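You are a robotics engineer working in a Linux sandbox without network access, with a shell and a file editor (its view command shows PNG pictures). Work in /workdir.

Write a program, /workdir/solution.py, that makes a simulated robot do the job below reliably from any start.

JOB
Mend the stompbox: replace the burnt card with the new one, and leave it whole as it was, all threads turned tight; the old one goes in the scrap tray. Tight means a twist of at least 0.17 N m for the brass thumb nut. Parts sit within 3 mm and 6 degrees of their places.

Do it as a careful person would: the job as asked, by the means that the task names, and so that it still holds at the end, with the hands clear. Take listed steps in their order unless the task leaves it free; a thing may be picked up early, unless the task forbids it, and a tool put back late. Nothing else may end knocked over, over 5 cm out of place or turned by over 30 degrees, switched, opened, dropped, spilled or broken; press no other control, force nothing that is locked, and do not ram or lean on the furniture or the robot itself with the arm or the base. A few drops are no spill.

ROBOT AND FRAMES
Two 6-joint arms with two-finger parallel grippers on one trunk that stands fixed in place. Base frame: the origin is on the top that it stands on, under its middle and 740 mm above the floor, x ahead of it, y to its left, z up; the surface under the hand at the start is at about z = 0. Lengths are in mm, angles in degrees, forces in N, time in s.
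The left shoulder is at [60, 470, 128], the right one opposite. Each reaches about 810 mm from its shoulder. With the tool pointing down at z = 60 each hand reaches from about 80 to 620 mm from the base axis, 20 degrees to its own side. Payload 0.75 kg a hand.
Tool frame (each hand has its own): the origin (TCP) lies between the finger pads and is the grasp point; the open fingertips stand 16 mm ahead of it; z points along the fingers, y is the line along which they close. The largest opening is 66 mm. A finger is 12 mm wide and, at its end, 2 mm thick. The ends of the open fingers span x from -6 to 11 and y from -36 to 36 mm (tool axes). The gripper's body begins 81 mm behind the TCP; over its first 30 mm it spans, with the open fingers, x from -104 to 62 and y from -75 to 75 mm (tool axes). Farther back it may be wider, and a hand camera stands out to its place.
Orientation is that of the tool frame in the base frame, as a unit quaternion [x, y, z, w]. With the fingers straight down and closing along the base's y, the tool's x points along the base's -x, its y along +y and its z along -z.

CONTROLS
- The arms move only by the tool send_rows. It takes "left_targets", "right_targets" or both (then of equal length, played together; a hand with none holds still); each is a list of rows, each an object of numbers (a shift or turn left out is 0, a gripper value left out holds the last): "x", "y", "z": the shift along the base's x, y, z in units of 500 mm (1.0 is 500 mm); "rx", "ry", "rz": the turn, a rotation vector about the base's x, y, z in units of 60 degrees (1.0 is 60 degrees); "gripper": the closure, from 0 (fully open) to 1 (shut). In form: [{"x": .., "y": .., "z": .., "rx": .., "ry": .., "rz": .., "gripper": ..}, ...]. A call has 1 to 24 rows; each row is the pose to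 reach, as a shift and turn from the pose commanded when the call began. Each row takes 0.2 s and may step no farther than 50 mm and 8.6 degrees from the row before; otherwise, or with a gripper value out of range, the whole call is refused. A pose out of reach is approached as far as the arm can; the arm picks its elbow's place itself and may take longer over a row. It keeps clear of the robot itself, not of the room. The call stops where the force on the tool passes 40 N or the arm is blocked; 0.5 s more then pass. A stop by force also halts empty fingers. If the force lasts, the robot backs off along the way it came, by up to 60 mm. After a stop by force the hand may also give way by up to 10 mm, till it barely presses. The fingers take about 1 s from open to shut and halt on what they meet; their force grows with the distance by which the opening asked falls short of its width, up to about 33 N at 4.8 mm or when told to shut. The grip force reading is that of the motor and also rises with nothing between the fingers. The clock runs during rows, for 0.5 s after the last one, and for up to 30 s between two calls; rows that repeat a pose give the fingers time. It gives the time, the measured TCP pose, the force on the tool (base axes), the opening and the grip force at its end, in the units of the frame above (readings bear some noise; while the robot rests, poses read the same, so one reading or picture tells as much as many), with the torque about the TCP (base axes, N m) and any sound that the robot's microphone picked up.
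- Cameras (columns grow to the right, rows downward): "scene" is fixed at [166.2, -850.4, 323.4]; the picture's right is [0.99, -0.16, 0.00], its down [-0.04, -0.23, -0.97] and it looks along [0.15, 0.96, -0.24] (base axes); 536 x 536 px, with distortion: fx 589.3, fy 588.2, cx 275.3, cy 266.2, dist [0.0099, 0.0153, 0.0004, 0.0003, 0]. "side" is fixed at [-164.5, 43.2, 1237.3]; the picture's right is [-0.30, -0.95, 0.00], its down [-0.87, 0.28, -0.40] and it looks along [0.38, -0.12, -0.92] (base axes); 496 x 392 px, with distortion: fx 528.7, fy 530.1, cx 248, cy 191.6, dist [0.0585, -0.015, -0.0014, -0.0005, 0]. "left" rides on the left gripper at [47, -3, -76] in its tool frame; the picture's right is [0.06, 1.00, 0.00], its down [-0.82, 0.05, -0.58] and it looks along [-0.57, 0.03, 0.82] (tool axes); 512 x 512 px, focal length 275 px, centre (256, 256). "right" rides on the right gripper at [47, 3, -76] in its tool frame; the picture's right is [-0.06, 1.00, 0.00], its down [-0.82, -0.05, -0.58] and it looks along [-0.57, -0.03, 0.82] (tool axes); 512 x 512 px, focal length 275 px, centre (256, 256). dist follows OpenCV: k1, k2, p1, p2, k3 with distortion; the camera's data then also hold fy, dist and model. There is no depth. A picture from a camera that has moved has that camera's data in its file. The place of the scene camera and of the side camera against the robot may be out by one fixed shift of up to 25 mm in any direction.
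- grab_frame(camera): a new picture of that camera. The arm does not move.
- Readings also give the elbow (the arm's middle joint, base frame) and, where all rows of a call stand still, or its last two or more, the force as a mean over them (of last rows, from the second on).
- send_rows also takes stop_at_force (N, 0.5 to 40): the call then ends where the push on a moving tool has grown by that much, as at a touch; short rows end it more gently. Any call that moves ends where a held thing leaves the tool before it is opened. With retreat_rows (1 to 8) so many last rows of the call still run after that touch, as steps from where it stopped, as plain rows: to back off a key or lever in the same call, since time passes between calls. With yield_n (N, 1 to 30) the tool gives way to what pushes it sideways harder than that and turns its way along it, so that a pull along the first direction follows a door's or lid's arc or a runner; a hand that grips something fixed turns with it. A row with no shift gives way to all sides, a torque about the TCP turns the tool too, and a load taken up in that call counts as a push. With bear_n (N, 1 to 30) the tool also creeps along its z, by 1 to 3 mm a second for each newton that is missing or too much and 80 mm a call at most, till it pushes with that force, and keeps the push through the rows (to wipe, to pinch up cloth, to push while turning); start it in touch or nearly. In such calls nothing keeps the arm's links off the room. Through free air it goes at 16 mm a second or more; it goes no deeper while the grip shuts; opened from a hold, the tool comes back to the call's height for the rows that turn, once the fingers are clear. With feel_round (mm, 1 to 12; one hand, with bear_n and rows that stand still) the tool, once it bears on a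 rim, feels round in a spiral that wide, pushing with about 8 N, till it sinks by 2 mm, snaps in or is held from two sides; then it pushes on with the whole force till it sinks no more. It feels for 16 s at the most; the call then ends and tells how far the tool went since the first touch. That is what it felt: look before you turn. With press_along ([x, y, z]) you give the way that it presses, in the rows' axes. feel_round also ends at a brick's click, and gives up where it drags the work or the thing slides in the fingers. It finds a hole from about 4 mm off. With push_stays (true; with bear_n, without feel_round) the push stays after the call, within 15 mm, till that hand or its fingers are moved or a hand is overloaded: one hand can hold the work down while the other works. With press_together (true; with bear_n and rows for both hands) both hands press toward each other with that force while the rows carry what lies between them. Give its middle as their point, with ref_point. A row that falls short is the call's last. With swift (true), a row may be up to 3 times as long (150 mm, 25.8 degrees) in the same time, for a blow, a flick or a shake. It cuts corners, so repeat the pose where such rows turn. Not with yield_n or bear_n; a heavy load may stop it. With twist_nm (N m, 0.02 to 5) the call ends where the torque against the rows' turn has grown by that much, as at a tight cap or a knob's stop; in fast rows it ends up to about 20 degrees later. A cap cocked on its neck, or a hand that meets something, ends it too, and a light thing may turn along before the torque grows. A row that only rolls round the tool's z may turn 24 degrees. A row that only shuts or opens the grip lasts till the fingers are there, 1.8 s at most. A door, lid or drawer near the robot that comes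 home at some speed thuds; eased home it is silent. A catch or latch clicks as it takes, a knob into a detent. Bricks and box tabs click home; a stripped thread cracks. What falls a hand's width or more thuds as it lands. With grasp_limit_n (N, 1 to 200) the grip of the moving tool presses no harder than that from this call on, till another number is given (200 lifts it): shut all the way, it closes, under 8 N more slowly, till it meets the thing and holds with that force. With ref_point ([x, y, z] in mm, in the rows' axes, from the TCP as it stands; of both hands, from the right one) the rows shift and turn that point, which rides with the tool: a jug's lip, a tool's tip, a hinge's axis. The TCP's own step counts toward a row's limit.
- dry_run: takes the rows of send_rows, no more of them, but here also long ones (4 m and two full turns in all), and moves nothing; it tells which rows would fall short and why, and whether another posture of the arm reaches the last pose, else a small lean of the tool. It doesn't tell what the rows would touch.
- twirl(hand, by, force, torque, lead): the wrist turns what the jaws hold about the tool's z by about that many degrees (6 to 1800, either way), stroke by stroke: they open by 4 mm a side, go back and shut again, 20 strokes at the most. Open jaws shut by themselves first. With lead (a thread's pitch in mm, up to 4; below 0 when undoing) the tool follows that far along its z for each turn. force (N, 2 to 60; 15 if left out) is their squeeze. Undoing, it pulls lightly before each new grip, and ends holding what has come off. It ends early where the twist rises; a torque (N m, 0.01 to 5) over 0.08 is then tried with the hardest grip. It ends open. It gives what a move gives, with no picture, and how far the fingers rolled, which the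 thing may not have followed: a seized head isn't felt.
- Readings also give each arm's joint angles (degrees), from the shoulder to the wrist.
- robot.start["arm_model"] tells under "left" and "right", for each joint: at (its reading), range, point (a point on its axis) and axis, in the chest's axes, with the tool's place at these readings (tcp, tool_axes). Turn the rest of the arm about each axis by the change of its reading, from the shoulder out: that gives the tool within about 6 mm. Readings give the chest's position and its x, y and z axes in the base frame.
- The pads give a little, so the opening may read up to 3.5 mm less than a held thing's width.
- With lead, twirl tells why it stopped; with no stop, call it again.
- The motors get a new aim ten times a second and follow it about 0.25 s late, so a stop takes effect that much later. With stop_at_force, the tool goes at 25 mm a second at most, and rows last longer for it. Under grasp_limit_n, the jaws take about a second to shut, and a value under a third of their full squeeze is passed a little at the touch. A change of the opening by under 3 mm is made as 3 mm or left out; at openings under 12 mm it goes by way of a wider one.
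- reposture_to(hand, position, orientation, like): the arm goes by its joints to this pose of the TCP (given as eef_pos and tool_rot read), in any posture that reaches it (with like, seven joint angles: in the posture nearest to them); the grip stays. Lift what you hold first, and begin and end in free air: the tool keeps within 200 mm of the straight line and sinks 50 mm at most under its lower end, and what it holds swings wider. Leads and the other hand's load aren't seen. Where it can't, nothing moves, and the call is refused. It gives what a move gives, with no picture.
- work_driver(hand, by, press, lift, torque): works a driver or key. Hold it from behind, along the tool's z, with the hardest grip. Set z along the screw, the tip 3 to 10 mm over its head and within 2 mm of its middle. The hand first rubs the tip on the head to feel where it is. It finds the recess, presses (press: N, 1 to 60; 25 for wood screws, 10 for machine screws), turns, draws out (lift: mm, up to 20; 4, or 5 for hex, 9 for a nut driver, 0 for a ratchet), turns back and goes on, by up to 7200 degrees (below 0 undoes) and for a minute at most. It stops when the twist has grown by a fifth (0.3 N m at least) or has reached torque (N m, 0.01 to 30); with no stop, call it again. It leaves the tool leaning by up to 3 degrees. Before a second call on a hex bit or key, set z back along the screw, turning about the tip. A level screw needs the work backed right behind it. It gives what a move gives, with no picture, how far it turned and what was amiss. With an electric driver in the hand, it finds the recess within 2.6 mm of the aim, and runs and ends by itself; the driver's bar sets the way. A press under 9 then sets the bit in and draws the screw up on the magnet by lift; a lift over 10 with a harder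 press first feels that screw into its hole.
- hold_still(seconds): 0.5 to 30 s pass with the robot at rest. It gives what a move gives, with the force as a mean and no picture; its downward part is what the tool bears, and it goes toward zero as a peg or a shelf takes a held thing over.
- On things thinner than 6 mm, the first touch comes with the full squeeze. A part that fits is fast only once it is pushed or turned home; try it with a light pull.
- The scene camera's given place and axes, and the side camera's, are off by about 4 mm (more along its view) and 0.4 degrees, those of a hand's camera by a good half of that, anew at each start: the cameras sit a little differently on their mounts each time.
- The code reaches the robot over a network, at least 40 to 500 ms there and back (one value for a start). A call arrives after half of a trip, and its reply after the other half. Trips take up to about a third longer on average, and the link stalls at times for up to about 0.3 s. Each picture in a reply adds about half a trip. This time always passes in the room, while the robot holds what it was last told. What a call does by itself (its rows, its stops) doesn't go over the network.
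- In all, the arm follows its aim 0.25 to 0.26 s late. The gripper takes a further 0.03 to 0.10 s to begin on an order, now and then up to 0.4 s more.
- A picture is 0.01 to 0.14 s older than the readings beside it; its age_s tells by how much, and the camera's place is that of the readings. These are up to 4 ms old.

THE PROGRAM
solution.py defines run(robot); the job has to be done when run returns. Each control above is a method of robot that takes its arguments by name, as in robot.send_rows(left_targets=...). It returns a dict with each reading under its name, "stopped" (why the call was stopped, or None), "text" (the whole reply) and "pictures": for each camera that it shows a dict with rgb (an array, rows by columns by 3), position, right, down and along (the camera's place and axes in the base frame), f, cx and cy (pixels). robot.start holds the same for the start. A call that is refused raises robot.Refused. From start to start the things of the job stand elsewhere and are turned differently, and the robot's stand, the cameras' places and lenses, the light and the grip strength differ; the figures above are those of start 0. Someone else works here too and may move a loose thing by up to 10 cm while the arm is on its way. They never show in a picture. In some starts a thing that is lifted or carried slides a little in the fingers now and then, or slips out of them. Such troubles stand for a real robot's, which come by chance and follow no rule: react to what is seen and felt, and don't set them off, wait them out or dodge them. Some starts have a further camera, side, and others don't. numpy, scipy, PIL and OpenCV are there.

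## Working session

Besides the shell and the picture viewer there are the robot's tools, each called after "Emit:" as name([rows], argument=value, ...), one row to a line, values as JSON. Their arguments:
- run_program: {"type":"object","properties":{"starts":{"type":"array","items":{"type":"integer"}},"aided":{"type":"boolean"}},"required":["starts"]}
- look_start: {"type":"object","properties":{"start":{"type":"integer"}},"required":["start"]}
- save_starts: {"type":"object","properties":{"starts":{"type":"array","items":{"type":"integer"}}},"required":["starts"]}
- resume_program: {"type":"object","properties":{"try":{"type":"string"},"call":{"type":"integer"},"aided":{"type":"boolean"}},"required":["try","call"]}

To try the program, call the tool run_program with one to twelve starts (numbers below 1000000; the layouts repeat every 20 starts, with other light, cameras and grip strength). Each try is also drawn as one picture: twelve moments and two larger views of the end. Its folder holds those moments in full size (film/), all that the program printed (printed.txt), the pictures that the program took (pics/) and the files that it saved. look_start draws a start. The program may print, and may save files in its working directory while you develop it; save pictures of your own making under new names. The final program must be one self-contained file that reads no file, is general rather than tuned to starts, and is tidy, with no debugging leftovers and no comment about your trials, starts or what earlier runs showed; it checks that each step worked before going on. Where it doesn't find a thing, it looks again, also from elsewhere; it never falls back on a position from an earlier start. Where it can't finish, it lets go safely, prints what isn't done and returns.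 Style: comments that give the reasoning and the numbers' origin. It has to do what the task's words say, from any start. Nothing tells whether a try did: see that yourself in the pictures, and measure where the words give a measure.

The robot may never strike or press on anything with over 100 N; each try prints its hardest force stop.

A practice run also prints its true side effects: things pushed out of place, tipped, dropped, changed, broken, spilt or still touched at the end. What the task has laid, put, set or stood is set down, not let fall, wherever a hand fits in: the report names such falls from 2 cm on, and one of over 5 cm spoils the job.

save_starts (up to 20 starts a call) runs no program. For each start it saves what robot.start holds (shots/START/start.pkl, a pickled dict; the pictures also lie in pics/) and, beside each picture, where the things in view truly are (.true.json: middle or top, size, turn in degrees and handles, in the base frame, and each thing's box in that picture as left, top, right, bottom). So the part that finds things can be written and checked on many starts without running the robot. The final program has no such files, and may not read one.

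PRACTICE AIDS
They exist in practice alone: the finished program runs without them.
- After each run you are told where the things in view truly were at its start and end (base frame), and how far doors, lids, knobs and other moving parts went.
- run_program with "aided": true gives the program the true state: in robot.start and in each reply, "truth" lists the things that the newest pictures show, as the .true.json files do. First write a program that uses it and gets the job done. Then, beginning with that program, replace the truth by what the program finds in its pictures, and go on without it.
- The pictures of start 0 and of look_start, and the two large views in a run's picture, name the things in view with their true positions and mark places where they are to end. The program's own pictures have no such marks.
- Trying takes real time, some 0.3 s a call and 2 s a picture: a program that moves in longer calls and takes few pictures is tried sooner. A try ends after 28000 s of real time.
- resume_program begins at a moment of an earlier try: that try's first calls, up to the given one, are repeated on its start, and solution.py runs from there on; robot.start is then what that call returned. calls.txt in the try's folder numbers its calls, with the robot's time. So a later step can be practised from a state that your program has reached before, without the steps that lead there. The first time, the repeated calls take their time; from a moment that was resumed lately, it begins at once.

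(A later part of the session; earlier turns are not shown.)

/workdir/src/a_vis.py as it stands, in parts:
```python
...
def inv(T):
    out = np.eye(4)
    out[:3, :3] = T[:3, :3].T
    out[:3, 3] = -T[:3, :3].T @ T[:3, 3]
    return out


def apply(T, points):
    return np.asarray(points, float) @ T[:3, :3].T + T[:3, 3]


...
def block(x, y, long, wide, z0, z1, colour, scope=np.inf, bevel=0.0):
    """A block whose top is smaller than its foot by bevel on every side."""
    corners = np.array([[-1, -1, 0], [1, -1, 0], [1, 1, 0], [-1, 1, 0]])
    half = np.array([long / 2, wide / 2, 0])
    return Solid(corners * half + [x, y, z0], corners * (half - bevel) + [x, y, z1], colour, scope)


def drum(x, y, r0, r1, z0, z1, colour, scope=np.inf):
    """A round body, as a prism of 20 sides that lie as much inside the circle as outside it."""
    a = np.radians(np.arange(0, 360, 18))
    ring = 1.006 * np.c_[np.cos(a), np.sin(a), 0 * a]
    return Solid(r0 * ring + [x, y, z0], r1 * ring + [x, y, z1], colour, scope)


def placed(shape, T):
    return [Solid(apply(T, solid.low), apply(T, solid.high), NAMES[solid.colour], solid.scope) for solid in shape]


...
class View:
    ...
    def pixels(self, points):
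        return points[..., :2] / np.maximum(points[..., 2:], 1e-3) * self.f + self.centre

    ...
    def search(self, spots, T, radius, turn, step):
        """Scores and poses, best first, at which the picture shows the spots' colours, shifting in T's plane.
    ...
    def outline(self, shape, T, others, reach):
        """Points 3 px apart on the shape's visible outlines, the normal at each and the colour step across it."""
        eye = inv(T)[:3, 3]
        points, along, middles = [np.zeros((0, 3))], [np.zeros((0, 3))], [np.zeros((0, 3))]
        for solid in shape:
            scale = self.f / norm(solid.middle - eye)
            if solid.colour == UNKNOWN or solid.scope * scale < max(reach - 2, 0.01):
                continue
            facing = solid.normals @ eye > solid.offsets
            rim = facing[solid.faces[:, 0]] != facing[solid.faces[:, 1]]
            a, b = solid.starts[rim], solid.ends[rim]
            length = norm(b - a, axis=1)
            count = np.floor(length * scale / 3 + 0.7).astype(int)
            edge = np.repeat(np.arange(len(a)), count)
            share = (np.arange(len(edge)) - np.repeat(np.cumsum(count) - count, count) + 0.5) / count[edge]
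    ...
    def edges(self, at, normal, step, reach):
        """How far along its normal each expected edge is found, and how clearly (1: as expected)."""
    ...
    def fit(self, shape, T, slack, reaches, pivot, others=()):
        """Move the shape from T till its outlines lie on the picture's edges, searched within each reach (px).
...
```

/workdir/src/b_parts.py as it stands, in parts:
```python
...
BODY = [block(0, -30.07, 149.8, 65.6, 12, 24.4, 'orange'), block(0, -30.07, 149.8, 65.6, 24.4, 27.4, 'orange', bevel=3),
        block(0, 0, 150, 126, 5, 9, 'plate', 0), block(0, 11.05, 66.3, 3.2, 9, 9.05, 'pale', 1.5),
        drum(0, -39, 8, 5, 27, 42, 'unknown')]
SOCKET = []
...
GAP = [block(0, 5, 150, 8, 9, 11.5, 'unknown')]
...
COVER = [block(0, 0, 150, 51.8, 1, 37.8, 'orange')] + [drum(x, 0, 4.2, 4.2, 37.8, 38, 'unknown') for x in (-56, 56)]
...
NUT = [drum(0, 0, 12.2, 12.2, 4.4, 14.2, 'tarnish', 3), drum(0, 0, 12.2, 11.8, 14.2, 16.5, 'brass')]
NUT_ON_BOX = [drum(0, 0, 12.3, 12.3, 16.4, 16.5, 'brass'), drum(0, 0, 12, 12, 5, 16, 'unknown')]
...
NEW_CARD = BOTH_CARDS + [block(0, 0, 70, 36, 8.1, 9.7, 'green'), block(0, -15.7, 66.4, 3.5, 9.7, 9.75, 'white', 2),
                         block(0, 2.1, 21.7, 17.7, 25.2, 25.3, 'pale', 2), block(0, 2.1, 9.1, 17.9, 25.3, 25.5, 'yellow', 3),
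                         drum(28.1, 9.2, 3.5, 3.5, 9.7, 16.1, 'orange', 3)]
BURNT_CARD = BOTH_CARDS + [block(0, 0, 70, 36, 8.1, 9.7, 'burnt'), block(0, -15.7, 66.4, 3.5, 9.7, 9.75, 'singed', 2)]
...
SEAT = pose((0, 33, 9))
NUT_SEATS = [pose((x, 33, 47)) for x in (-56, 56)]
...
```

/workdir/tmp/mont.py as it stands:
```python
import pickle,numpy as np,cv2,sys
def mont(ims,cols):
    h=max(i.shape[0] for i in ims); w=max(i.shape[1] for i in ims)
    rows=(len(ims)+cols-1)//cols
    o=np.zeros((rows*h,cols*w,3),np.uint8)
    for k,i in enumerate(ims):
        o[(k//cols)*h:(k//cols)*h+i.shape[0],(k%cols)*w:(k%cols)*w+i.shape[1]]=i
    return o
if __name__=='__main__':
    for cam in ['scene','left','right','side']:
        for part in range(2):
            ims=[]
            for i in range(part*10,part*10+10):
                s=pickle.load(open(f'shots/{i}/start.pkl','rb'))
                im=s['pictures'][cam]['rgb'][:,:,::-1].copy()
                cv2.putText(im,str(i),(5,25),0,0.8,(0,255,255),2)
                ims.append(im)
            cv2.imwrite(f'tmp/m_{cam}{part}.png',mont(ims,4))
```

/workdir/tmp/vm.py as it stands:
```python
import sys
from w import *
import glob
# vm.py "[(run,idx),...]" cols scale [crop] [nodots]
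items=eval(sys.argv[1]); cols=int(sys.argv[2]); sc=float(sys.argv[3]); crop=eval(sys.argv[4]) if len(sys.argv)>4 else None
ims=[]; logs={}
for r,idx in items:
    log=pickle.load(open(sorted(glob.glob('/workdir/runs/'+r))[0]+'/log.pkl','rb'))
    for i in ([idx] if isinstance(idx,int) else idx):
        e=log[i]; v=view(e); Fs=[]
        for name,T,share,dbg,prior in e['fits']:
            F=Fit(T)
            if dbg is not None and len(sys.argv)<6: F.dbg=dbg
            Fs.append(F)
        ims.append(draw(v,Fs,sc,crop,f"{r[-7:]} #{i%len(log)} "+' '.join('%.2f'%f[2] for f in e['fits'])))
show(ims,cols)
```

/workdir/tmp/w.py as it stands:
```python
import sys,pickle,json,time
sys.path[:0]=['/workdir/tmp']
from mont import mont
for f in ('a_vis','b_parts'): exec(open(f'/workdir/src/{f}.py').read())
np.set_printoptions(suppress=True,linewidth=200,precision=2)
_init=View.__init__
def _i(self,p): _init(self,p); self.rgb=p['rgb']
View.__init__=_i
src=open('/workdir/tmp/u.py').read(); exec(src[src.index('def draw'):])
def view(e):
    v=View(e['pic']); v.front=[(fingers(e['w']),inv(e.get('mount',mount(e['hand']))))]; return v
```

View /workdir/tmp/v.png

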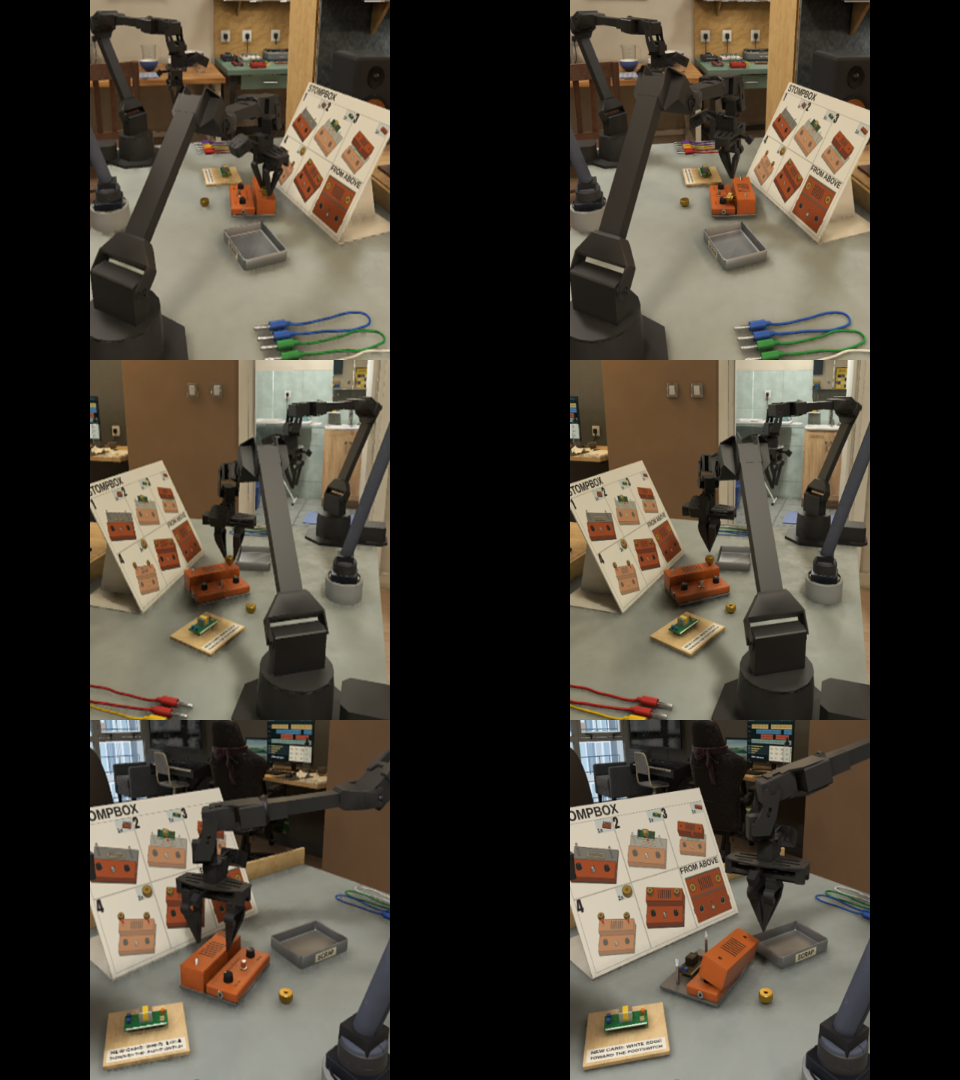

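```bash
cd /workdir && grep -h "held thumb" runs/030_start{0,7}/log.txt | cut -c1-150; cd tmp; sed -n '/def draw/,$p' u.py; python vm.py "[('030_start7',[8,-1,-2,-3]),('030_start0',[-1,-2,-8,-9])]" 4 2 "(186,170,326,310)" nodots
```

```text
44   #7 held thumb nut 0.87 97 moved [ 1.62 -0.55 -1.23  0.01  0.07 -0.  ] at [ 0.1   0.08 22.57] sd [0.15 0.29 0.52 0.67 0.68 0.01]
95   #12 held thumb nut 0.78 86 moved [ 1.7   0.08 -0.87 -0.    0.06 -0.  ] at [-0.09 -0.02 21.62] sd [0.22 0.33 0.59 0.67 0.68 0.01]
315   #59 held thumb nut 0.59 72 moved [-1.66  1.06  1.55 -0.03  0.03  0.  ] at [-0.1  -0.06 21.78] sd [0.13 0.42 0.62 0.69 0.69 0.01]
318   #60 held thumb nut 0.57 67 moved [ 0.   -0.01  0.05 -0.02  0.02  0.  ] at [-0.09 -0.08 21.83] sd [0.14 0.41 0.6  0.7  0.69 0.01]
409   #65 held thumb nut 0.49 58 moved [-0.34  0.21 -0.13  0.02  0.02 -0.  ] at [-0.4   0.48 20.14] sd [0.17 0.54 0.74 0.68 0.68 0.01]
411   #66 held thumb nut 0.46 53 moved [ 0.03 -0.05 -0.01 -0.01  0.01 -0.  ] at [-0.37  0.43 20.13] sd [0.17 0.56 0.76 0.68 0.68 0.01]
484   #67 held thumb nut 0.49 60 moved [-0.04 -0.04  0.07  0.02  0.02 -0.  ] at [-0.41  0.38 20.2 ] sd [0.18 0.56 0.76 0.68 0.68 0.01]
486   #68 held thumb nut 0.51 60 moved [-0.06 -0.01  0.07 -0.   -0.    0.  ] at [-0.47  0.38 20.27] sd [0.17 0.49 0.69 0.67 0.68 0.01]
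490   #69 held thumb nut 0.47 55 moved [-0.21 -0.01  0.28  0.02  0.03 -0.  ] at [-0.68  0.37 20.55] sd [0.18 0.5  0.7  0.68 0.68 0.01]
539   #70 held thumb nut 0.52 64 moved [ 0.06 -0.06  0.04  0.01  0.02 -0.  ] at [-0.61  0.31 20.58] sd [0.18 0.45 0.65 0.67 0.68 0.01]
542   #71 held thumb nut 0.53 62 moved [ 0.03  0.   -0.01  0.    0.   -0.  ] at [-0.59  0.31 20.57] sd [0.18 0.45 0.64 0.67 0.68 0.01]
595   #72 held thumb nut 0.53 65 moved [ 0.1  -0.05 -0.06  0.01  0.01 -0.  ] at [-0.49  0.26 20.5 ] sd [0.2  0.45 0.67 0.66 0.67 0.01]
597   #73 held thumb nut 0.53 62 moved [-0.07  0.06  0.09  0.   -0.01  0.  ] at [-0.55  0.31 20.59] sd [0.18 0.46 0.65 0.67 0.67 0.01]
46   #8 held thumb nut 0.77 98 moved [ 0.42 -1.33 -1.07  0.    0.05 -0.  ] at [ 0.36  0.09 20.35] sd [0.25 0.23 0.49 0.67 0.66 0.01]
89   #13 held thumb nut 0.76 96 moved [ 0.64 -0.96 -0.66  0.    0.03 -0.  ] at [ 0.31  0.16 21.42] sd [0.25 0.19 0.49 0.66 0.67 0.01]
318   #48 held thumb nut 0.49 60 moved [-0.75  0.25  2.48 -0.03  0.04  0.  ] at [ 0.47 -0.13 23.5 ] sd [0.18 0.5  0.72 0.68 0.69 0.01]
322   #49 held thumb nut 0.54 63 moved [-0.06  0.28 -0.05 -0.    0.04  0.  ] at [ 0.41  0.16 23.46] sd [0.16 0.4  0.61 0.67 0.68 0.01]
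324   #50 held thumb nut 0.52 61 moved [-0.05 -0.01  0.09  0.    0.02 -0.  ] at [ 0.36  0.14 23.55] sd [0.16 0.4  0.61 0.67 0.69 0.01]
367   #51 held thumb nut 0.50 61 moved [-0.12 -0.24  0.18 -0.01  0.03  0.  ] at [ 0.25 -0.09 23.73] sd [0.17 0.52 0.72 0.69 0.69 0.01]
370   #52 held thumb nut 0.52 62 moved [-0.28  0.14  0.3  -0.01  0.04  0.  ] at [-0.03  0.05 24.03] sd [0.15 0.51 0.7  0.68 0.69 0.01]
489   #57 held thumb nut 0.43 55 moved [-0.67  0.1  -0.02 -0.    0.02 -0.  ] at [-0.1  -0.05 20.49] sd [0.16 0.5  0.68 0.68 0.68 0.01]
491   #58 held thumb nut 0.41 52 moved [-0.58  0.02 -0.11  0.    0.   -0.  ] at [-0.01 -0.14 20.41] sd [0.15 0.51 0.69 0.68 0.68 0.01]
565   #59 held thumb nut 0.40 50 moved [-1.33 -0.    0.01 -0.    0.04 -0.  ] at [-0.76 -0.16 20.53] sd [0.19 0.54 0.74 0.68 0.68 0.01]
570   #60 held thumb nut 0.43 53 moved [-1.16  0.05 -0.27  0.01  0.01 -0.  ] at [-0.58 -0.11 20.25] sd [0.22 0.65 0.86 0.69 0.69 0.01]
575   #61 held thumb nut 0.42 52 moved [-1.13  0.1  -0.29 -0.    0.01 -0.  ] at [-0.55 -0.06 20.23] sd [0.21 0.59 0.78 0.69 0.69 0.01]
580   #62 held thumb nut 0.42 53 moved [-1.12  0.13 -0.31  0.    0.01 -0.  ] at [-0.54 -0.03 20.21] sd [0.21 0.59 0.78 0.69 0.69 0.01]
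584   #63 held thumb nut 0.42 52 moved [-1.25  0.07 -0.14  0.    0.02 -0.  ] at [-0.67 -0.09 20.38] sd [0.22 0.59 0.8  0.69 0.69 0.01]
586   #64 held thumb nut 0.44 55 moved [-1.25  0.08 -0.17  0.    0.02 -0.  ] at [-0.68 -0.07 20.35] sd [0.22 0.59 0.79 0.69 0.69 0.01]
646   #65 held thumb nut 0.41 53 moved [-1.14  0.2  -0.34  0.01  0.   -0.  ] at [-0.56  0.04 20.18] sd [0.21 0.55 0.73 0.68 0.68 0.01]
649   #66 held thumb nut 0.43 54 moved [-1.13  0.35 -0.35  0.02  0.01 -0.  ] at [-0.55  0.19 20.16] sd [0.18 0.53 0.68 0.68 0.68 0.01]
722   #67 held thumb nut 0.66 84 moved [-1.47  0.11  0.24  0.01 -0.   -0.  ] at [-0.89 -0.05 20.76] sd [0.16 0.33 0.52 0.69 0.68 0.01]
727   #68 held thumb nut 0.50 63 moved [-0.37 -0.1   0.41 -0.    0.03 -0.  ] at [-1.26 -0.15 21.17] sd [0.15 0.42 0.59 0.69 0.68 0.01]
732   #69 held thumb nut 0.51 64 moved [-0.21  0.04  0.29 -0.01  0.03  0.  ] at [-1.48 -0.11 21.46] sd [0.15 0.49 0.65 0.69 0.69 0.01]
737   #70 held thumb nut 0.50 63 moved [-0.18  0.02  0.24 -0.01  0.03 -0.  ] at [-1.65 -0.09 21.7 ] sd [0.14 0.49 0.64 0.69 0.69 0.01]
742   #71 held thumb nut 0.46 57 moved [-0.22  0.04  0.27 -0.    0.04 -0.  ] at [-1.88 -0.04 21.97] sd [0.13 0.48 0.63 0.68 0.69 0.01]
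746   #72 held thumb nut 0.48 58 moved [-0.12  0.01  0.14 -0.    0.04 -0.  ] at [-2.   -0.03 22.12] sd [0.13 0.48 0.62 0.68 0.69 0.01]
def draw(v,fits,sc=2,crop=None,tag=''):
    im=cv2.resize(v.rgb[:,:,::-1],None,fx=sc,fy=sc,interpolation=cv2.INTER_CUBIC)
    for F in fits:
        if not hasattr(F,'dbg'): continue
        pts,n,found,trust,miss,good=F.dbg
        at=(v.pixels(apply(F.T,pts))+0.5)*sc-0.5
        for a,g in zip(at,good):
            cv2.circle(im,(int(a[0]*16),int(a[1]*16)),14,(0,255,0) if g else (255,0,255),-1,cv2.LINE_AA,4)
    if crop: im=im[int(crop[1]*sc):int(crop[3]*sc),int(crop[0]*sc):int(crop[2]*sc)].copy()
    cv2.putText(im,tag,(5,18),0,0.55,(0,255,255),2)
    return im
def ortho(v,T,z,x0,x1,y0,y1,res=5,grid=10):
    xs=np.arange(x0*res,x1*res+1)/res; ys=np.arange(y1*res,y0*res-1,-1)/res
    X,Y=np.meshgrid(xs,ys); P=np.dstack([X,Y,np.full_like(X,z)])
    px=v.pixels(apply(T,P)).astype(np.float32)
    im=cv2.remap(v.rgb[:,:,::-1].copy(),px[...,0],px[...,1],cv2.INTER_CUBIC)
    if grid:
        for x in np.arange(np.ceil(x0/grid)*grid,x1+.1,grid):
            for y in np.arange(np.ceil(y0/grid)*grid,y1+.1,grid):
                cv2.drawMarker(im,(int((x-x0)*res),int((y1-y)*res)),(0,255,255) if x==0 or y==0 else (255,255,0),cv2.MARKER_CROSS,5,1)
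    return im
def show(ims,cols): cv2.imwrite('/workdir/tmp/v.png',mont(ims,cols))
def plot(series,w=520,h=200,title='',line=True):
    im=np.full((h,w,3),255,np.uint8)
    xs=np.concatenate([np.asarray(s[0],float) for s in series]); ys=np.concatenate([np.asarray(s[1],float) for s in series])
    x0,x1,y0,y1=xs.min(),xs.max()+1e-9,ys.min(),ys.max()+1e-9
    def m(x,y): return (int(45+(x-x0)/(x1-x0)*(w-55)),int(h-18-(y-y0)/(y1-y0)*(h-30)))
    if y0<0<y1: cv2.line(im,m(x0,0),m(x1,0),(200,200,200))
    if x0<0<x1: cv2.line(im,m(0,y0),m(0,y1),(200,200,200))
    for s,c in zip(series,[(200,0,0),(0,120,255),(0,160,0),(0,0,200),(0,0,0),(200,0,200)]):
        P=[m(x,y) for x,y in zip(*s)]
        for i,p in enumerate(P):
            cv2.circle(im,p,2,c,-1)
            if line and i: cv2.line(im,P[i-1],p,c,1,cv2.LINE_AA)
    for t,p in((f'{y1:.2f}',(0,12)),(f'{y0:.2f}',(0,h-18)),(f'{x0:.2f}',(40,h-3)),(f'{x1:.2f}',(w-50,h-3)),(title,(w//2-40,12))): cv2.putText(im,t,p,0,0.4,(0,0,0),1)
    return im
def jac(am,q,chest):
    T=np.eye(4); ax=[];pt=[]
    for j in range(7):
        a=np.array(am['axis'][j]); p=np.array(am['point'][j])+chest
        if j==2: continue
        ax.append(T[:3,:3]@a); pt.append(apply(T,p))
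        T=T@pose(p,turn=a*(q[j]-am['at'][j]))@pose(-p)
    tcp=apply(T,np.array(am['tcp'])+chest)
    return np.array([np.r_[np.cross(a,tcp-p)*np.pi/180,a] for a,p in zip(ax,pt)]).T,tcp
from scipy.optimize import least_squares
def ba(build,P,free,obs,rounds=3,reaches=(3,2),pivot=(0,0,0),fixpose=False,slack=(8,8,8,4,4,4)):
    """obs: list of dict(v=View,T=pose,others=[], arg=None)"""
    P=dict(P)
    for r in range(rounds):
        H=np.zeros((len(free),len(free))); g=np.zeros(len(free)); rs=[]
        for o in obs:
            v=o['v']; B=(lambda Q: build(Q,o['arg'])) if 'arg' in o else build
            shape=B(P)
            F=v.fit(shape,o['T'],others=o.get('others',()),reaches=reaches,pivot=pivot,slack=o.get('slack',slack)); o['T']=F.T; o['F']=F
            if not hasattr(F,'dbg'): continue
            pts,n,found,trust,miss,good=F.dbg
            A=np.vstack([s.starts for s in shape]); Bb=np.vstack([s.ends for s in shape]); d=Bb-A
            t=np.clip(((pts[:,None]-A)*d).sum(2)/(d*d).sum(1),0,1)
            k=norm(A+t[...,None]*d-pts[:,None],axis=2).argmin(1); t=t[np.arange(len(k)),k][:,None]
            def res(sh,T):
                A=np.vstack([s.starts for s in sh]); Bb=np.vstack([s.ends for s in sh])
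                return ((found-v.pixels(apply(T,A[k]*(1-t)+Bb[k]*t)))*n).sum(1)
            r0=res(shape,F.T); rs.append(r0[good])
            Jp=np.array([(r0-res(B({**P,f:P[f]+0.01}),F.T))/0.01 for f in free]).T
            Jt=np.array([(r0-res(shape,F.T@pose(e[:3],turn=e[3:])))/0.01 for e in np.eye(6)*0.01]).T
            w=trust/(1+(r0/max(0.5,reaches[-1]/2.5))**2)**2
            Htt=Jt.T@(Jt*w[:,None])+np.diag(2.25/np.array(o.get('slack',slack),float)**2); Htp=Jt.T@(Jp*w[:,None]); K=np.linalg.solve(Htt,Htp)
            H+=Jp.T@(Jp*w[:,None])-Htp.T@K; g+=Jp.T@(w*r0)-K.T@(Jt.T@(w*r0))
        H+=np.eye(len(free))*0.5
        dx=np.linalg.solve(H,g)
        for f,x in zip(free,dx): P[f]+=x
    sd=np.sqrt(np.diag(np.linalg.inv(H)))
    print('rms %.3f'%np.concatenate(rs).std(),'share %.2f'%np.mean([o['F'].share for o in obs]),' '.join(f'{f}={P[f]:.2f}({s:.2f})' for f,s in zip(free,sd)))
    return P
def multi(v,shape,T,pivot,others=(),d=7,**kw):
    Fs=[v.fit(shape,T@pose((dx,dy,0)),others,reaches=(12,8,4,2),pivot=pivot,**kw) for dx,dy in ((0,0),(d,0),(-d,0),(0,d),(0,-d))]
    return max(Fs,key=lambda F:F.share)
def truth(e,name):
    t=[t for t in e['truth'] if t['name']==name and 'centre' in t][0]
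    return pose((*t['centre'][:2],0),t['yaw'])
def mount(h):
    s=1 if h=='left' else -1
    M=pose((47,-3*s,-76)); A=np.array([[0.058*s,0.998,0],[-0.8175,0.048*s,-0.5745],[-0.5737,0.033*s,0.8184]]).T
    u,_,vt=np.linalg.svd(A); M[:3,:3]=u@vt; return M
```

View /workdir/tmp/v.png

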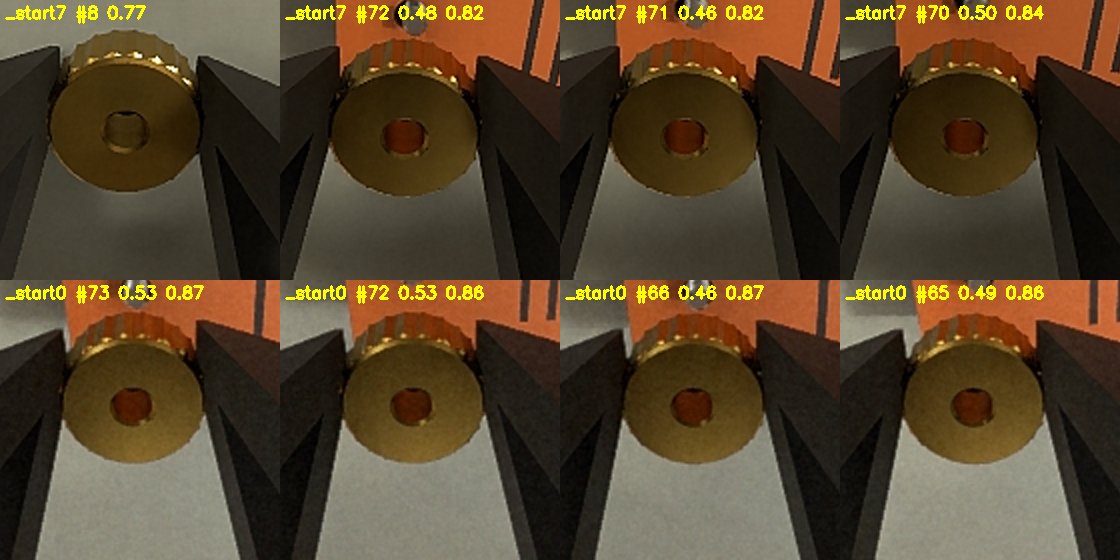

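```bash
cd /workdir && for s in 3 4 5 6; do grep -h "saw stompbox\|held new\|=====" runs/030_start$s/log.txt | cut -c1-130 | awk '/card scrapped/{f=1} f' | head -6; done; for s in 10 12; do echo; tail -32 runs/030_start$s/log.txt | grep "saw\|NOT\|IMPL\|SHORT\|align" | cut -c1-140 | tail -7; done
```

```text
235 ===== card scrapped t=506
252   #41 held new card 0.84 271 moved [0.42 0.69 0.37 0.15 0.25 0.03] at [ 4.25 -2.09 29.88] sd [0.08 0.09 0.18 0.52 0.32 0.17]
252   #41 l saw stompbox 0.72 196 at [273.66  50.93  -0.68] -73.1 moved [  0.33 -11.91  -1.88  -2.08] lean [-0.85  0.63] spare 95
254   #42 held new card 0.81 262 moved [ 0.01  0.01 -0.01 -0.05 -0.01 -0.03] at [ 4.26 -2.08 29.87] sd [0.08 0.09 0.18 0.53 0.3  0
254   #42 l saw stompbox 0.69 129 at [274.17  50.59   0.54] -71.6 moved [0.52 0.11 1.22 1.51] lean [-0.63  0.98] spare 103
258   #43 held new card 0.81 258 moved [-0.01  0.03  0.   -0.07 -0.    0.  ] at [ 4.25 -2.05 29.88] sd [0.08 0.1  0.18 0.53 0.32 0
219 ===== card scrapped t=455
237   #40 held new card 0.89 302 moved [ 0.31 -0.38 -0.13  0.11  0.23 -0.07] at [ 4.69 -2.03 28.52] sd [0.07 0.08 0.17 0.46 0.3  0
240   #41 held new card 0.80 272 moved [-0.09  0.06  0.18 -0.19  0.02 -0.03] at [ 4.59 -1.97 28.7 ] sd [0.07 0.09 0.18 0.49 0.27 0
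240   #41 l saw stompbox 0.95 237 at [159.57  22.25   0.67] -50.7 moved [ 2.48 -0.47  7.98  3.81] lean [0.44 0.2 ] spare 62
243   #42 held new card 0.96 302 moved [ 0.06 -0.05 -0.15  0.14  0.04  0.  ] at [ 4.65 -2.02 28.55] sd [0.07 0.08 0.16 0.46 0.28 0
243   #42 l saw stompbox 0.93 183 at [162.45  20.09   1.03] -50.7 moved [3.52 0.54 0.37 0.01] lean [0.73 0.07] spare 127
209 ===== card scrapped t=473
224   #37 held new card 0.82 287 moved [ 0.26  0.1  -0.21  0.21  0.14  0.31] at [ 4.92 -2.1  28.6 ] sd [0.08 0.1  0.18 0.51 0.3  0
224   #37 l saw stompbox 0.86 170 at [201.85  30.28  -0.51] -145.8 moved [-3.41  0.22  0.24  0.3 ] lean [4.32 0.53] spare 82
226   #38 held new card 0.83 293 moved [ 0.01 -0.07 -0.04  0.23  0.01 -0.04] at [ 4.93 -2.16 28.56] sd [0.08 0.09 0.19 0.48 0.33 0
226   #38 l saw stompbox 0.85 176 at [201.62  31.2   -2.9 ] -146.8 moved [ 1.11 -1.39 -2.37 -1.05] lean [4.38 0.08] spare 88
300   #39 held new card 0.73 258 moved [ 0.34 -0.36 -0.67  1.12  1.14  0.15] at [ 5.27 -2.52 27.89] sd [0.08 0.1  0.19 0.49 0.32 0
183 ===== card scrapped t=374
199   #32 held new card 0.84 294 moved [ 0.4  -0.09 -0.17  0.09  0.09  0.04] at [ 5.77 -2.1  28.75] sd [0.08 0.08 0.17 0.46 0.31 0
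202   #33 held new card 0.74 261 moved [ 0.01  0.04  0.1  -0.15  0.13  0.01] at [ 5.78 -2.06 28.85] sd [0.08 0.1  0.19 0.52 0.34 0
202   #33 l saw stompbox 0.97 172 at [343.35 -38.29   2.5 ] -65.6 moved [ 14.56 -19.13   2.55  -4.23] lean [-0.83  1.44] spare 7
205   #34 held new card 0.90 287 moved [-0.02 -0.   -0.11  0.02 -0.12 -0.06] at [ 5.76 -2.06 28.73] sd [0.08 0.08 0.17 0.46 0.31 0
205   #34 l saw stompbox 0.75 145 at [342.6  -36.79  -3.79] -63.9 moved [-1.63 -0.13 -6.29  1.68] lean [0.23 2.54] spare 18

177   #30 r saw stompbox 0.70 330 at [213.39   4.02   0.8 ] -103.5 moved [-0.12  0.01 -0.13  0.01] lean [-1.63  0.52] spare 85
177    align [ 1.17  0.84  0.23  0.06  0.05 -0.09]
180 NOT FOUND stompbox 30
182   #32 r saw stompbox 0.70 345 at [213.29   3.97   0.7 ] -103.4 moved [ 0.07 -0.08 -0.1   0.1 ] lean [-1.7   0.64] spare 78
185   #33 r saw stompbox 0.67 317 at [213.38   4.02   1.02] -103.4 moved [-0.08  0.07  0.33 -0.08] lean [-1.66  0.52] spare 86
185    align [ 0.79  0.1  -0.43 -0.36  0.19 -0.05]
188 NOT FOUND stompbox 30

184   #32 r saw stompbox 0.92 369 at [387.25 -18.97   0.29] -94.0 moved [ 0.06  0.17 -0.31  0.06] lean [-1.4   0.38] spare 8
187 NOT FOUND stompbox 45
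190   #34 r saw stompbox 0.94 448 at [388.05 -18.18   0.57] -94.0 moved [-0.85  0.67  0.28 -0.03] lean [-1.36  0.48] spare 7
193 NOT FOUND stompbox 45
196   #36 r saw stompbox 0.92 406 at [387.32 -18.63   0.41] -94.1 moved [ 0.47 -0.67 -0.16 -0.07] lean [-1.33  0.34] spare 10
199 NOT FOUND stompbox 45
202   #38 r saw stompbox 0.93 450 at [387.45 -18.87   0.41] -94.0 moved [0.29 0.13 0.   0.04] lean [-1.38  0.34] spare 8
```

```bash
cd /workdir/tmp; python vm.py "[('030_start3',[42]),('030_start6',[34]),('030_start10',[33,34]),('030_start12',[36,37])]" 3 1
```

```text
(no output)
```

View /workdir/tmp/v.png

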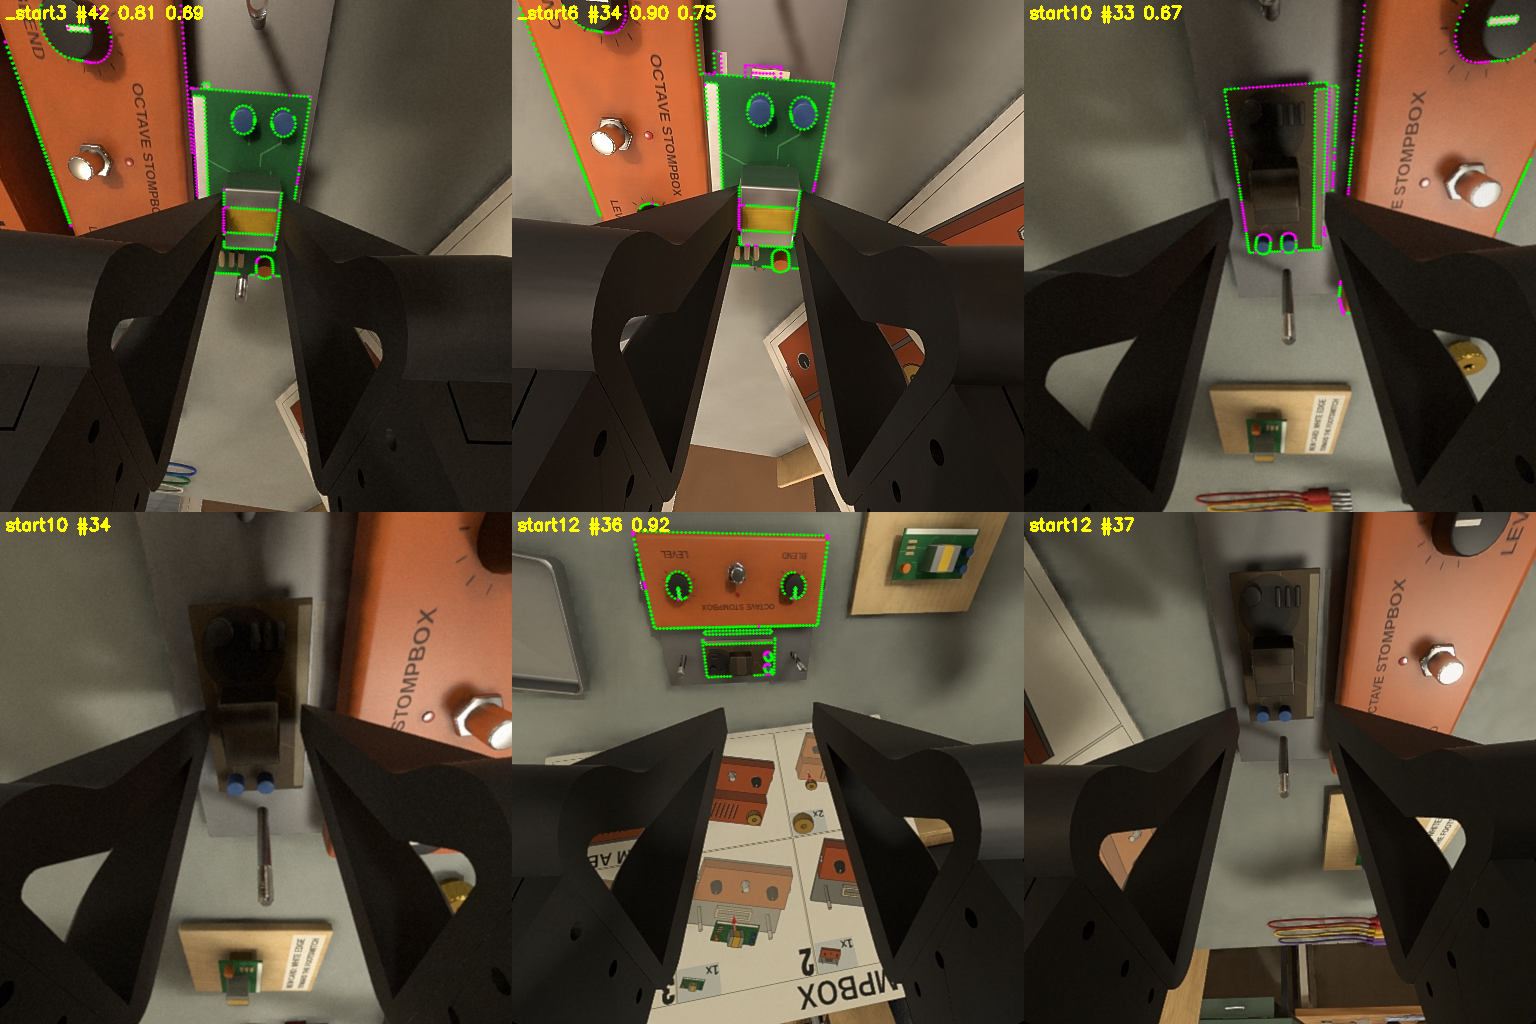

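```bash
cd /workdir/tmp; cat > ds.py <<'E'
# data set of box sightings with the state of the box, from aided runs
from w import *
import glob,re
def boxset(pattern):
    out=[]
    for d in sorted(glob.glob('/workdir/runs/'+pattern)):
        log=pickle.load(open(d+'/log.pkl','rb'))
        st=dict(n0=1,n1=1,cover=1,burnt=1,card=0); holds=0; states={}
        for line in open(d+'/log.txt'):
            if re.match(r'\d+ hold ',line):
                holds+=1
                if holds<=4: st[['n0','n1','cover','burnt'][holds-1]]=0
            if 'HEARD snap' in line: st['card']=1
            if 'cover on' in line: st['cover']=1
            m=re.search(r'#(\d+) . saw stompbox',line)
            if m and holds<=6: states[int(m.group(1))]=dict(st)
        for i,s in states.items():
            e=log[i]; f=[f for f in e['fits'] if f[0]=='stompbox'][0]
            held=[f for f in e['fits'] if f[0]!='stompbox']
            out.append(dict(run=d.split('_start')[1],i=i,e={k:e[k] for k in ('pic','w','mount','hand','tool')},st=s,T=f[1],prior=f[4],share=f[2],held=held[0][:2] if held else None))
    return out
def vw(o):
    v=view(o['e'])
    if o['held']: v.front.append(({'cover':COVER,'new card':NEW_CARD,'burnt card':BURNT_CARD,'thumb nut':NUT}[o['held'][0]],o['held'][1]))
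    return v
def boxshape(st,body=None,gap=None):
    sh=list(body or BODY)
    if st['cover']: sh+=placed(COVER,SEAT)+GAP
    elif st['burnt']: sh+=placed(BURNT_CARD,SEAT)
    elif st['card']: sh+=placed(NEW_CARD,SEAT)
    else: sh+=SOCKET
    for k,T in zip(('n0','n1'),NUT_SEATS):
        if st[k]: sh+=placed(NUT_ON_BOX,T)
    return sh
if __name__=='__main__':
    D=boxset('030_*'); pickle.dump(D,open('boxset.pkl','wb')); print(len(D))
E
python ds.py; cat > t33.py <<'E'
from ds import *
D=pickle.load(open('boxset.pkl','rb'))
# miss of the inner wall's foot when it is left out of the fit
rows=[]
for o in D:
    if o['st']['cover'] or o['held']: continue
    v=vw(o); sh=boxshape(o['st'])
    F=v.fit(sh+GAP,o['T'],(8,8,8,4,4,6),(4,3,2),(0,0,30))
    eye=inv(F.T)[:3,3]
    pts,n,step=v.outline(sh,F.T,(),2)
    k=(abs(pts[:,1]-2.73)<0.05)&(abs(pts[:,2]-12)<0.05)
    if k.sum()<10: continue
    at=v.pixels(apply(F.T,pts[k])); off,clear=v.edges(at,n[k],step[k],5)
    mm=np.median(off)*np.median(apply(F.T,pts[k])[:,2])/v.f
    print(o['run'],o['i'],'eye',eye.round(),'share %.2f n %d'%(F.share,F.count),'sd',F.spread[:3],'off px %.1f mm %.2f clear %.2f'%(np.median(off),mm,np.median(clear)),'dz %.1f'%(inv(o['T'])@F.T)[2,3])
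E
python t33.py | awk 'NR%2' | head -50
```

```text
270
0 23 eye [ 42.  30. 158.] share 0.82 n 331 sd [0.08 0.12 0.22] off px -0.5 mm -0.24 clear 0.40 dz 0.0
0 25 eye [ 43.  29. 136.] share 0.76 n 303 sd [0.07 0.09 0.18] off px -0.0 mm -0.00 clear 0.29 dz 0.0
0 27 eye [ 42.  30. 114.] share 0.70 n 250 sd [0.11 0.15 0.26] off px -0.1 mm -0.03 clear 0.14 dz -0.0
0 29 eye [ 43.  29. 114.] share 0.71 n 257 sd [0.1  0.14 0.25] off px 0.0 mm 0.00 clear 0.16 dz -0.0
0 31 eye [ 42.  30. 114.] share 0.68 n 242 sd [0.11 0.15 0.26] off px -0.1 mm -0.05 clear 0.14 dz -0.0
0 55 eye [ 44.  30. 168.] share 0.41 n 216 sd [0.13 0.31 0.49] off px -1.6 mm -0.92 clear 0.14 dz 0.5
10 26 eye [ 41.  31. 132.] share 0.69 n 267 sd [0.07 0.08 0.21] off px 1.0 mm 0.42 clear 0.25 dz 0.0
10 29 eye [ 42.  30. 131.] share 0.69 n 285 sd [0.07 0.08 0.19] off px 0.8 mm 0.31 clear 0.27 dz 0.0
10 32 eye [ 41.  31. 155.] share 0.73 n 295 sd [0.1  0.11 0.23] off px 0.4 mm 0.17 clear 0.28 dz 0.0
3 25 eye [-26.  32. 170.] share 0.84 n 406 sd [0.08 0.12 0.26] off px -3.9 mm -2.14 clear 0.37 dz 0.0
3 27 eye [-23.  40. 145.] share 0.79 n 351 sd [0.08 0.11 0.2 ] off px 0.9 mm 0.40 clear 0.18 dz -0.0
3 29 eye [-24.  42. 124.] share 0.69 n 214 sd [0.12 0.16 0.36] off px 0.1 mm 0.06 clear 0.17 dz -0.1
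3 31 eye [-22.  41. 123.] share 0.70 n 225 sd [0.13 0.15 0.35] off px 0.2 mm 0.07 clear 0.17 dz -0.1
3 33 eye [-22.  40. 122.] share 0.75 n 244 sd [0.12 0.14 0.33] off px 0.2 mm 0.08 clear 0.17 dz -0.1
4 27 eye [ 41.  35. 133.] share 0.74 n 229 sd [0.1  0.09 0.22] off px 0.3 mm 0.11 clear 0.24 dz 0.0
4 29 eye [ 42.  34. 113.] share 0.73 n 217 sd [0.18 0.16 0.29] off px 0.5 mm 0.18 clear 0.18 dz -0.1
5 25 eye [ 43.  32. 138.] share 0.79 n 304 sd [0.07 0.09 0.24] off px 0.2 mm 0.09 clear 0.27 dz 0.0
5 27 eye [ 43.  33. 116.] share 0.74 n 202 sd [0.12 0.17 0.32] off px -0.1 mm -0.05 clear 0.22 dz -0.1
6 20 eye [-38.  39. 159.] share 0.84 n 321 sd [0.08 0.11 0.25] off px -0.0 mm -0.00 clear 0.33 dz 0.0
6 22 eye [-38.  41. 114.] share 0.79 n 263 sd [0.11 0.14 0.36] off px 0.2 mm 0.08 clear 0.21 dz -0.0
7 23 eye [-39.  37. 161.] share 0.92 n 343 sd [0.08 0.11 0.26] off px 0.5 mm 0.25 clear 0.33 dz 0.1
7 25 eye [-40.  39. 116.] share 0.84 n 288 sd [0.1  0.14 0.31] off px -0.1 mm -0.04 clear 0.13 dz -0.3
7 44 eye [-40.  33. 166.] share 0.38 n 213 sd [0.13 0.32 0.42] off px -3.5 mm -1.95 clear 0.02 dz -1.3
```

```bash
cd /workdir && cp -r src bak/src_02 && python - <<'E'
import re
p='src/b_parts.py'; s=open(p).read()
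s=s.replace("""        block(0, 0, 150, 126, 5, 9, 'plate', 0), block(0, 11.05, 66.3, 3.2, 9, 9.05, 'pale', 1.5),
        drum(0, -39, 8, 5, 27, 42, 'unknown')]""","""        block(0, 0, 150, 126, 5, 9, 'plate', 0), block(0, 2.8, 150, 0.4, 9, 20, 'unknown'),
        drum(0, -39, 8, 5, 27, 42, 'unknown')]""")
open(p,'w').write(s)
p='src/a_vis.py'; s=open(p).read()
s=s.replace("solid.scope * scale < max(reach - 2, 0.01)","solid.scope * scale < max(reach - 2, 2.5)")
open(p,'w').write(s)
E
cd tmp; cat > t34.py <<'E'
from ds import *
D=pickle.load(open('boxset.pkl','rb'))
R=[]
for o in D:
    v=vw(o); sh=boxshape(o['st'])
    F=v.fit(sh,o['T'],(8,8,8,4,4,6),(4,3,2),(0,0,30)); o['F']=F
    R.append((F.share,o))
groups={}
for s,o in R:
    st=o['st']; eye=inv(o['F'].T)[:3,3]
    g=('cover' if st['cover'] else 'burnt' if st['burnt'] else 'card' if st['card'] else 'empty', o['held'][0] if o['held'] else '-', 'high' if eye[2]>200 else 'mid' if eye[2]>150 else 'low')
    groups.setdefault(g,[]).append(o)
for g,os in sorted(groups.items()):
    sh=[o['F'].share for o in os]; w=os[np.argmin(sh)]
    print(g,len(os),'share min %.2f med %.2f'%(min(sh),np.median(sh)),'n',int(np.median([o['F'].count for o in os])),'sd',np.median([o['F'].spread for o in os],axis=0),'worst',w['run'],w['i'])
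pickle.dump(D,open('boxset2.pkl','wb'))
E
python t34.py
```

```text
('burnt', '-', 'high') 7 share min 0.90 med 0.92 n 372 sd [0.24 0.11 0.45 0.63 0.65 0.11] worst 12 32
('burnt', '-', 'low') 31 share min 0.67 med 0.76 n 256 sd [0.1  0.14 0.25 0.57 0.35 0.14] worst 5 28
('burnt', '-', 'mid') 10 share min 0.81 med 0.86 n 322 sd [0.08 0.11 0.23 0.26 0.31 0.16] worst 10 25
('burnt', 'cover', 'low') 7 share min 0.80 med 0.81 n 90 sd [0.44 1.04 1.76 0.97 1.39 1.25] worst 10 22
('card', '-', 'mid') 4 share min 0.41 med 0.66 n 312 sd [0.1  0.2  0.31 0.25 0.25 0.14] worst 7 44
('card', 'cover', 'mid') 7 share min 0.85 med 0.94 n 161 sd [0.19 0.48 1.08 0.47 0.64 0.42] worst 7 43
('card', 'new card', 'high') 1 share min 0.55 med 0.55 n 140 sd [0.45 1.7  2.88 1.26 0.91 0.64] worst 5 51
('card', 'new card', 'mid') 5 share min 0.74 med 0.76 n 164 sd [0.31 0.84 1.44 0.48 1.38 1.03] worst 5 56
('cover', '-', 'high') 12 share min 0.82 med 0.95 n 172 sd [0.46 0.45 1.16 0.96 0.67 0.26] worst 3 2
('cover', '-', 'low') 67 share min 0.87 med 0.95 n 701 sd [0.07 0.06 0.14 0.18 0.14 0.08] worst 4 10
('cover', '-', 'mid') 61 share min 0.90 med 0.95 n 491 sd [0.06 0.12 0.23 0.37 0.19 0.11] worst 4 9
('empty', 'burnt card', 'mid') 3 share min 0.88 med 0.93 n 154 sd [0.28 0.79 1.44 0.44 1.19 0.81] worst 7 26
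('empty', 'new card', 'high') 5 share min 0.96 med 0.97 n 186 sd [0.28 0.18 1.02 1.19 0.81 0.16] worst 4 41
('empty', 'new card', 'low') 28 share min 0.57 med 0.86 n 111 sd [0.37 1.2  2.03 0.76 1.4  1.05] worst 6 47
('empty', 'new card', 'mid') 22 share min 0.76 med 0.90 n 132 sd [0.32 1.2  2.19 0.58 1.45 1.04] worst 3 44
```

```bash
cd /workdir/tmp; cat > t35.py <<'E'
import pickle,glob,numpy as np
np.set_printoptions(suppress=True,linewidth=200,precision=2)
for d in sorted(glob.glob('/workdir/runs/030_*')):
    J=pickle.load(open(d+'/jl.pkl','rb'))
    J=[j for j in J if j[9] and j[0]<200]
    res=np.array([j[3]-j[4] for j in J]); miss=np.array([j[8] for j in J])
    m=np.abs(res).max(1); k=np.argsort(-np.linalg.norm(miss[:,:3],axis=1))[:3]
    print(d[-8:],len(J),'res q50/90/max',np.percentile(m,[50,90,100]),'z miss',np.percentile(miss[:,2],[0,5,95,100]),'worst',[(J[i][0],miss[i,:3].round().astype(int).tolist()) for i in k],'learnt',J[-1][6])
E
python t35.py
```

```text
0_start0 78 res q50/90/max [0.25 0.4  0.54] z miss [-2.2  -1.63  0.84  1.82] worst [(115, [3, -3, 0]), (136, [-3, -1, -2]), (159, [-3, 0, -1])] learnt [ 0.1   0.18 -0.08  0.06  0.04  0.08]
0_start1 55 res q50/90/max [  0.32   0.54 161.46] z miss [-3.78 -2.77  2.58  3.97] worst [(119, [125, 6, 4]), (88, [0, 1, -4]), (86, [1, 0, -3])] learnt [ 0.08  0.02 -0.14 -0.    0.05 -0.05]
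_start10 77 res q50/90/max [0.28 0.45 0.66] z miss [-2.75 -2.02  1.54  2.6 ] worst [(20, [1, -2, 3]), (21, [0, 3, -1]), (128, [-2, -2, 1])] learnt [-0.01  0.16 -0.33  0.06  0.06  0.01]
_start11 57 res q50/90/max [ 0.32  0.55 27.71] z miss [-3.75 -2.18  1.98  2.52] worst [(141, [128, 83, -1]), (125, [-1, -1, -4]), (15, [-2, 1, -3])] learnt [ 0.01  0.09 -0.31 -0.1   0.11 -0.03]
_start12 93 res q50/90/max [0.35 0.76 1.67] z miss [-4.1  -2.53  3.56  6.4 ] worst [(182, [1, 0, 6]), (8, [3, -5, -1]), (71, [1, 3, 4])] learnt [-0.07  0.39 -0.57 -0.04 -0.14 -0.06]
0_start2 10 res q50/90/max [0.4  0.45 0.61] z miss [-1.   -0.91  1.36  1.5 ] worst [(8, [0, 3, 0]), (12, [-2, -2, 1]), (17, [0, -2, -1])] learnt [-0.05  0.12 -0.2  -0.05 -0.   -0.08]
0_start3 91 res q50/90/max [0.37 0.62 1.98] z miss [-5.   -2.62  2.85  5.58] worst [(196, [0, -1, 6]), (145, [0, 0, -5]), (170, [1, 3, -3])] learnt [-0.12  0.03  0.23  0.14 -0.16 -0.04]
0_start4 80 res q50/90/max [0.31 0.53 1.27] z miss [-3.7  -2.91  2.04  3.3 ] worst [(72, [3, -5, -1]), (21, [-3, 2, 3]), (74, [4, -2, -1])] learnt [ 0.11  0.11 -0.31  0.03  0.05  0.03]
0_start5 78 res q50/90/max [0.27 0.54 0.75] z miss [-2.88 -1.93  1.23  1.97] worst [(159, [-4, -2, 1]), (160, [-3, 0, -2]), (11, [2, 3, -1])] learnt [-0.1   0.04 -0.09  0.01  0.08 -0.  ]
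0_start6 74 res q50/90/max [0.34 0.62 1.17] z miss [-3.28 -2.02  1.62  2.27] worst [(11, [-3, -1, -1]), (38, [-1, 1, -3]), (116, [0, -1, -3])] learnt [-0.1   0.16 -0.19  0.12 -0.17  0.09]
0_start7 74 res q50/90/max [0.33 0.61 1.2 ] z miss [-6.27 -2.29  2.4   2.6 ] worst [(171, [0, 0, -6]), (148, [-1, 2, -3]), (177, [2, -1, 2])] learnt [ 0.11  0.4  -0.32 -0.02  0.04  0.12]
0_start8 25 res q50/90/max [0.21 0.39 0.73] z miss [-1.45 -1.07  1.28  1.72] worst [(11, [3, 2, 0]), (18, [2, -1, 2]), (59, [-1, 1, -1])] learnt [-0.11  0.08 -0.21 -0.02 -0.08 -0.03]
```

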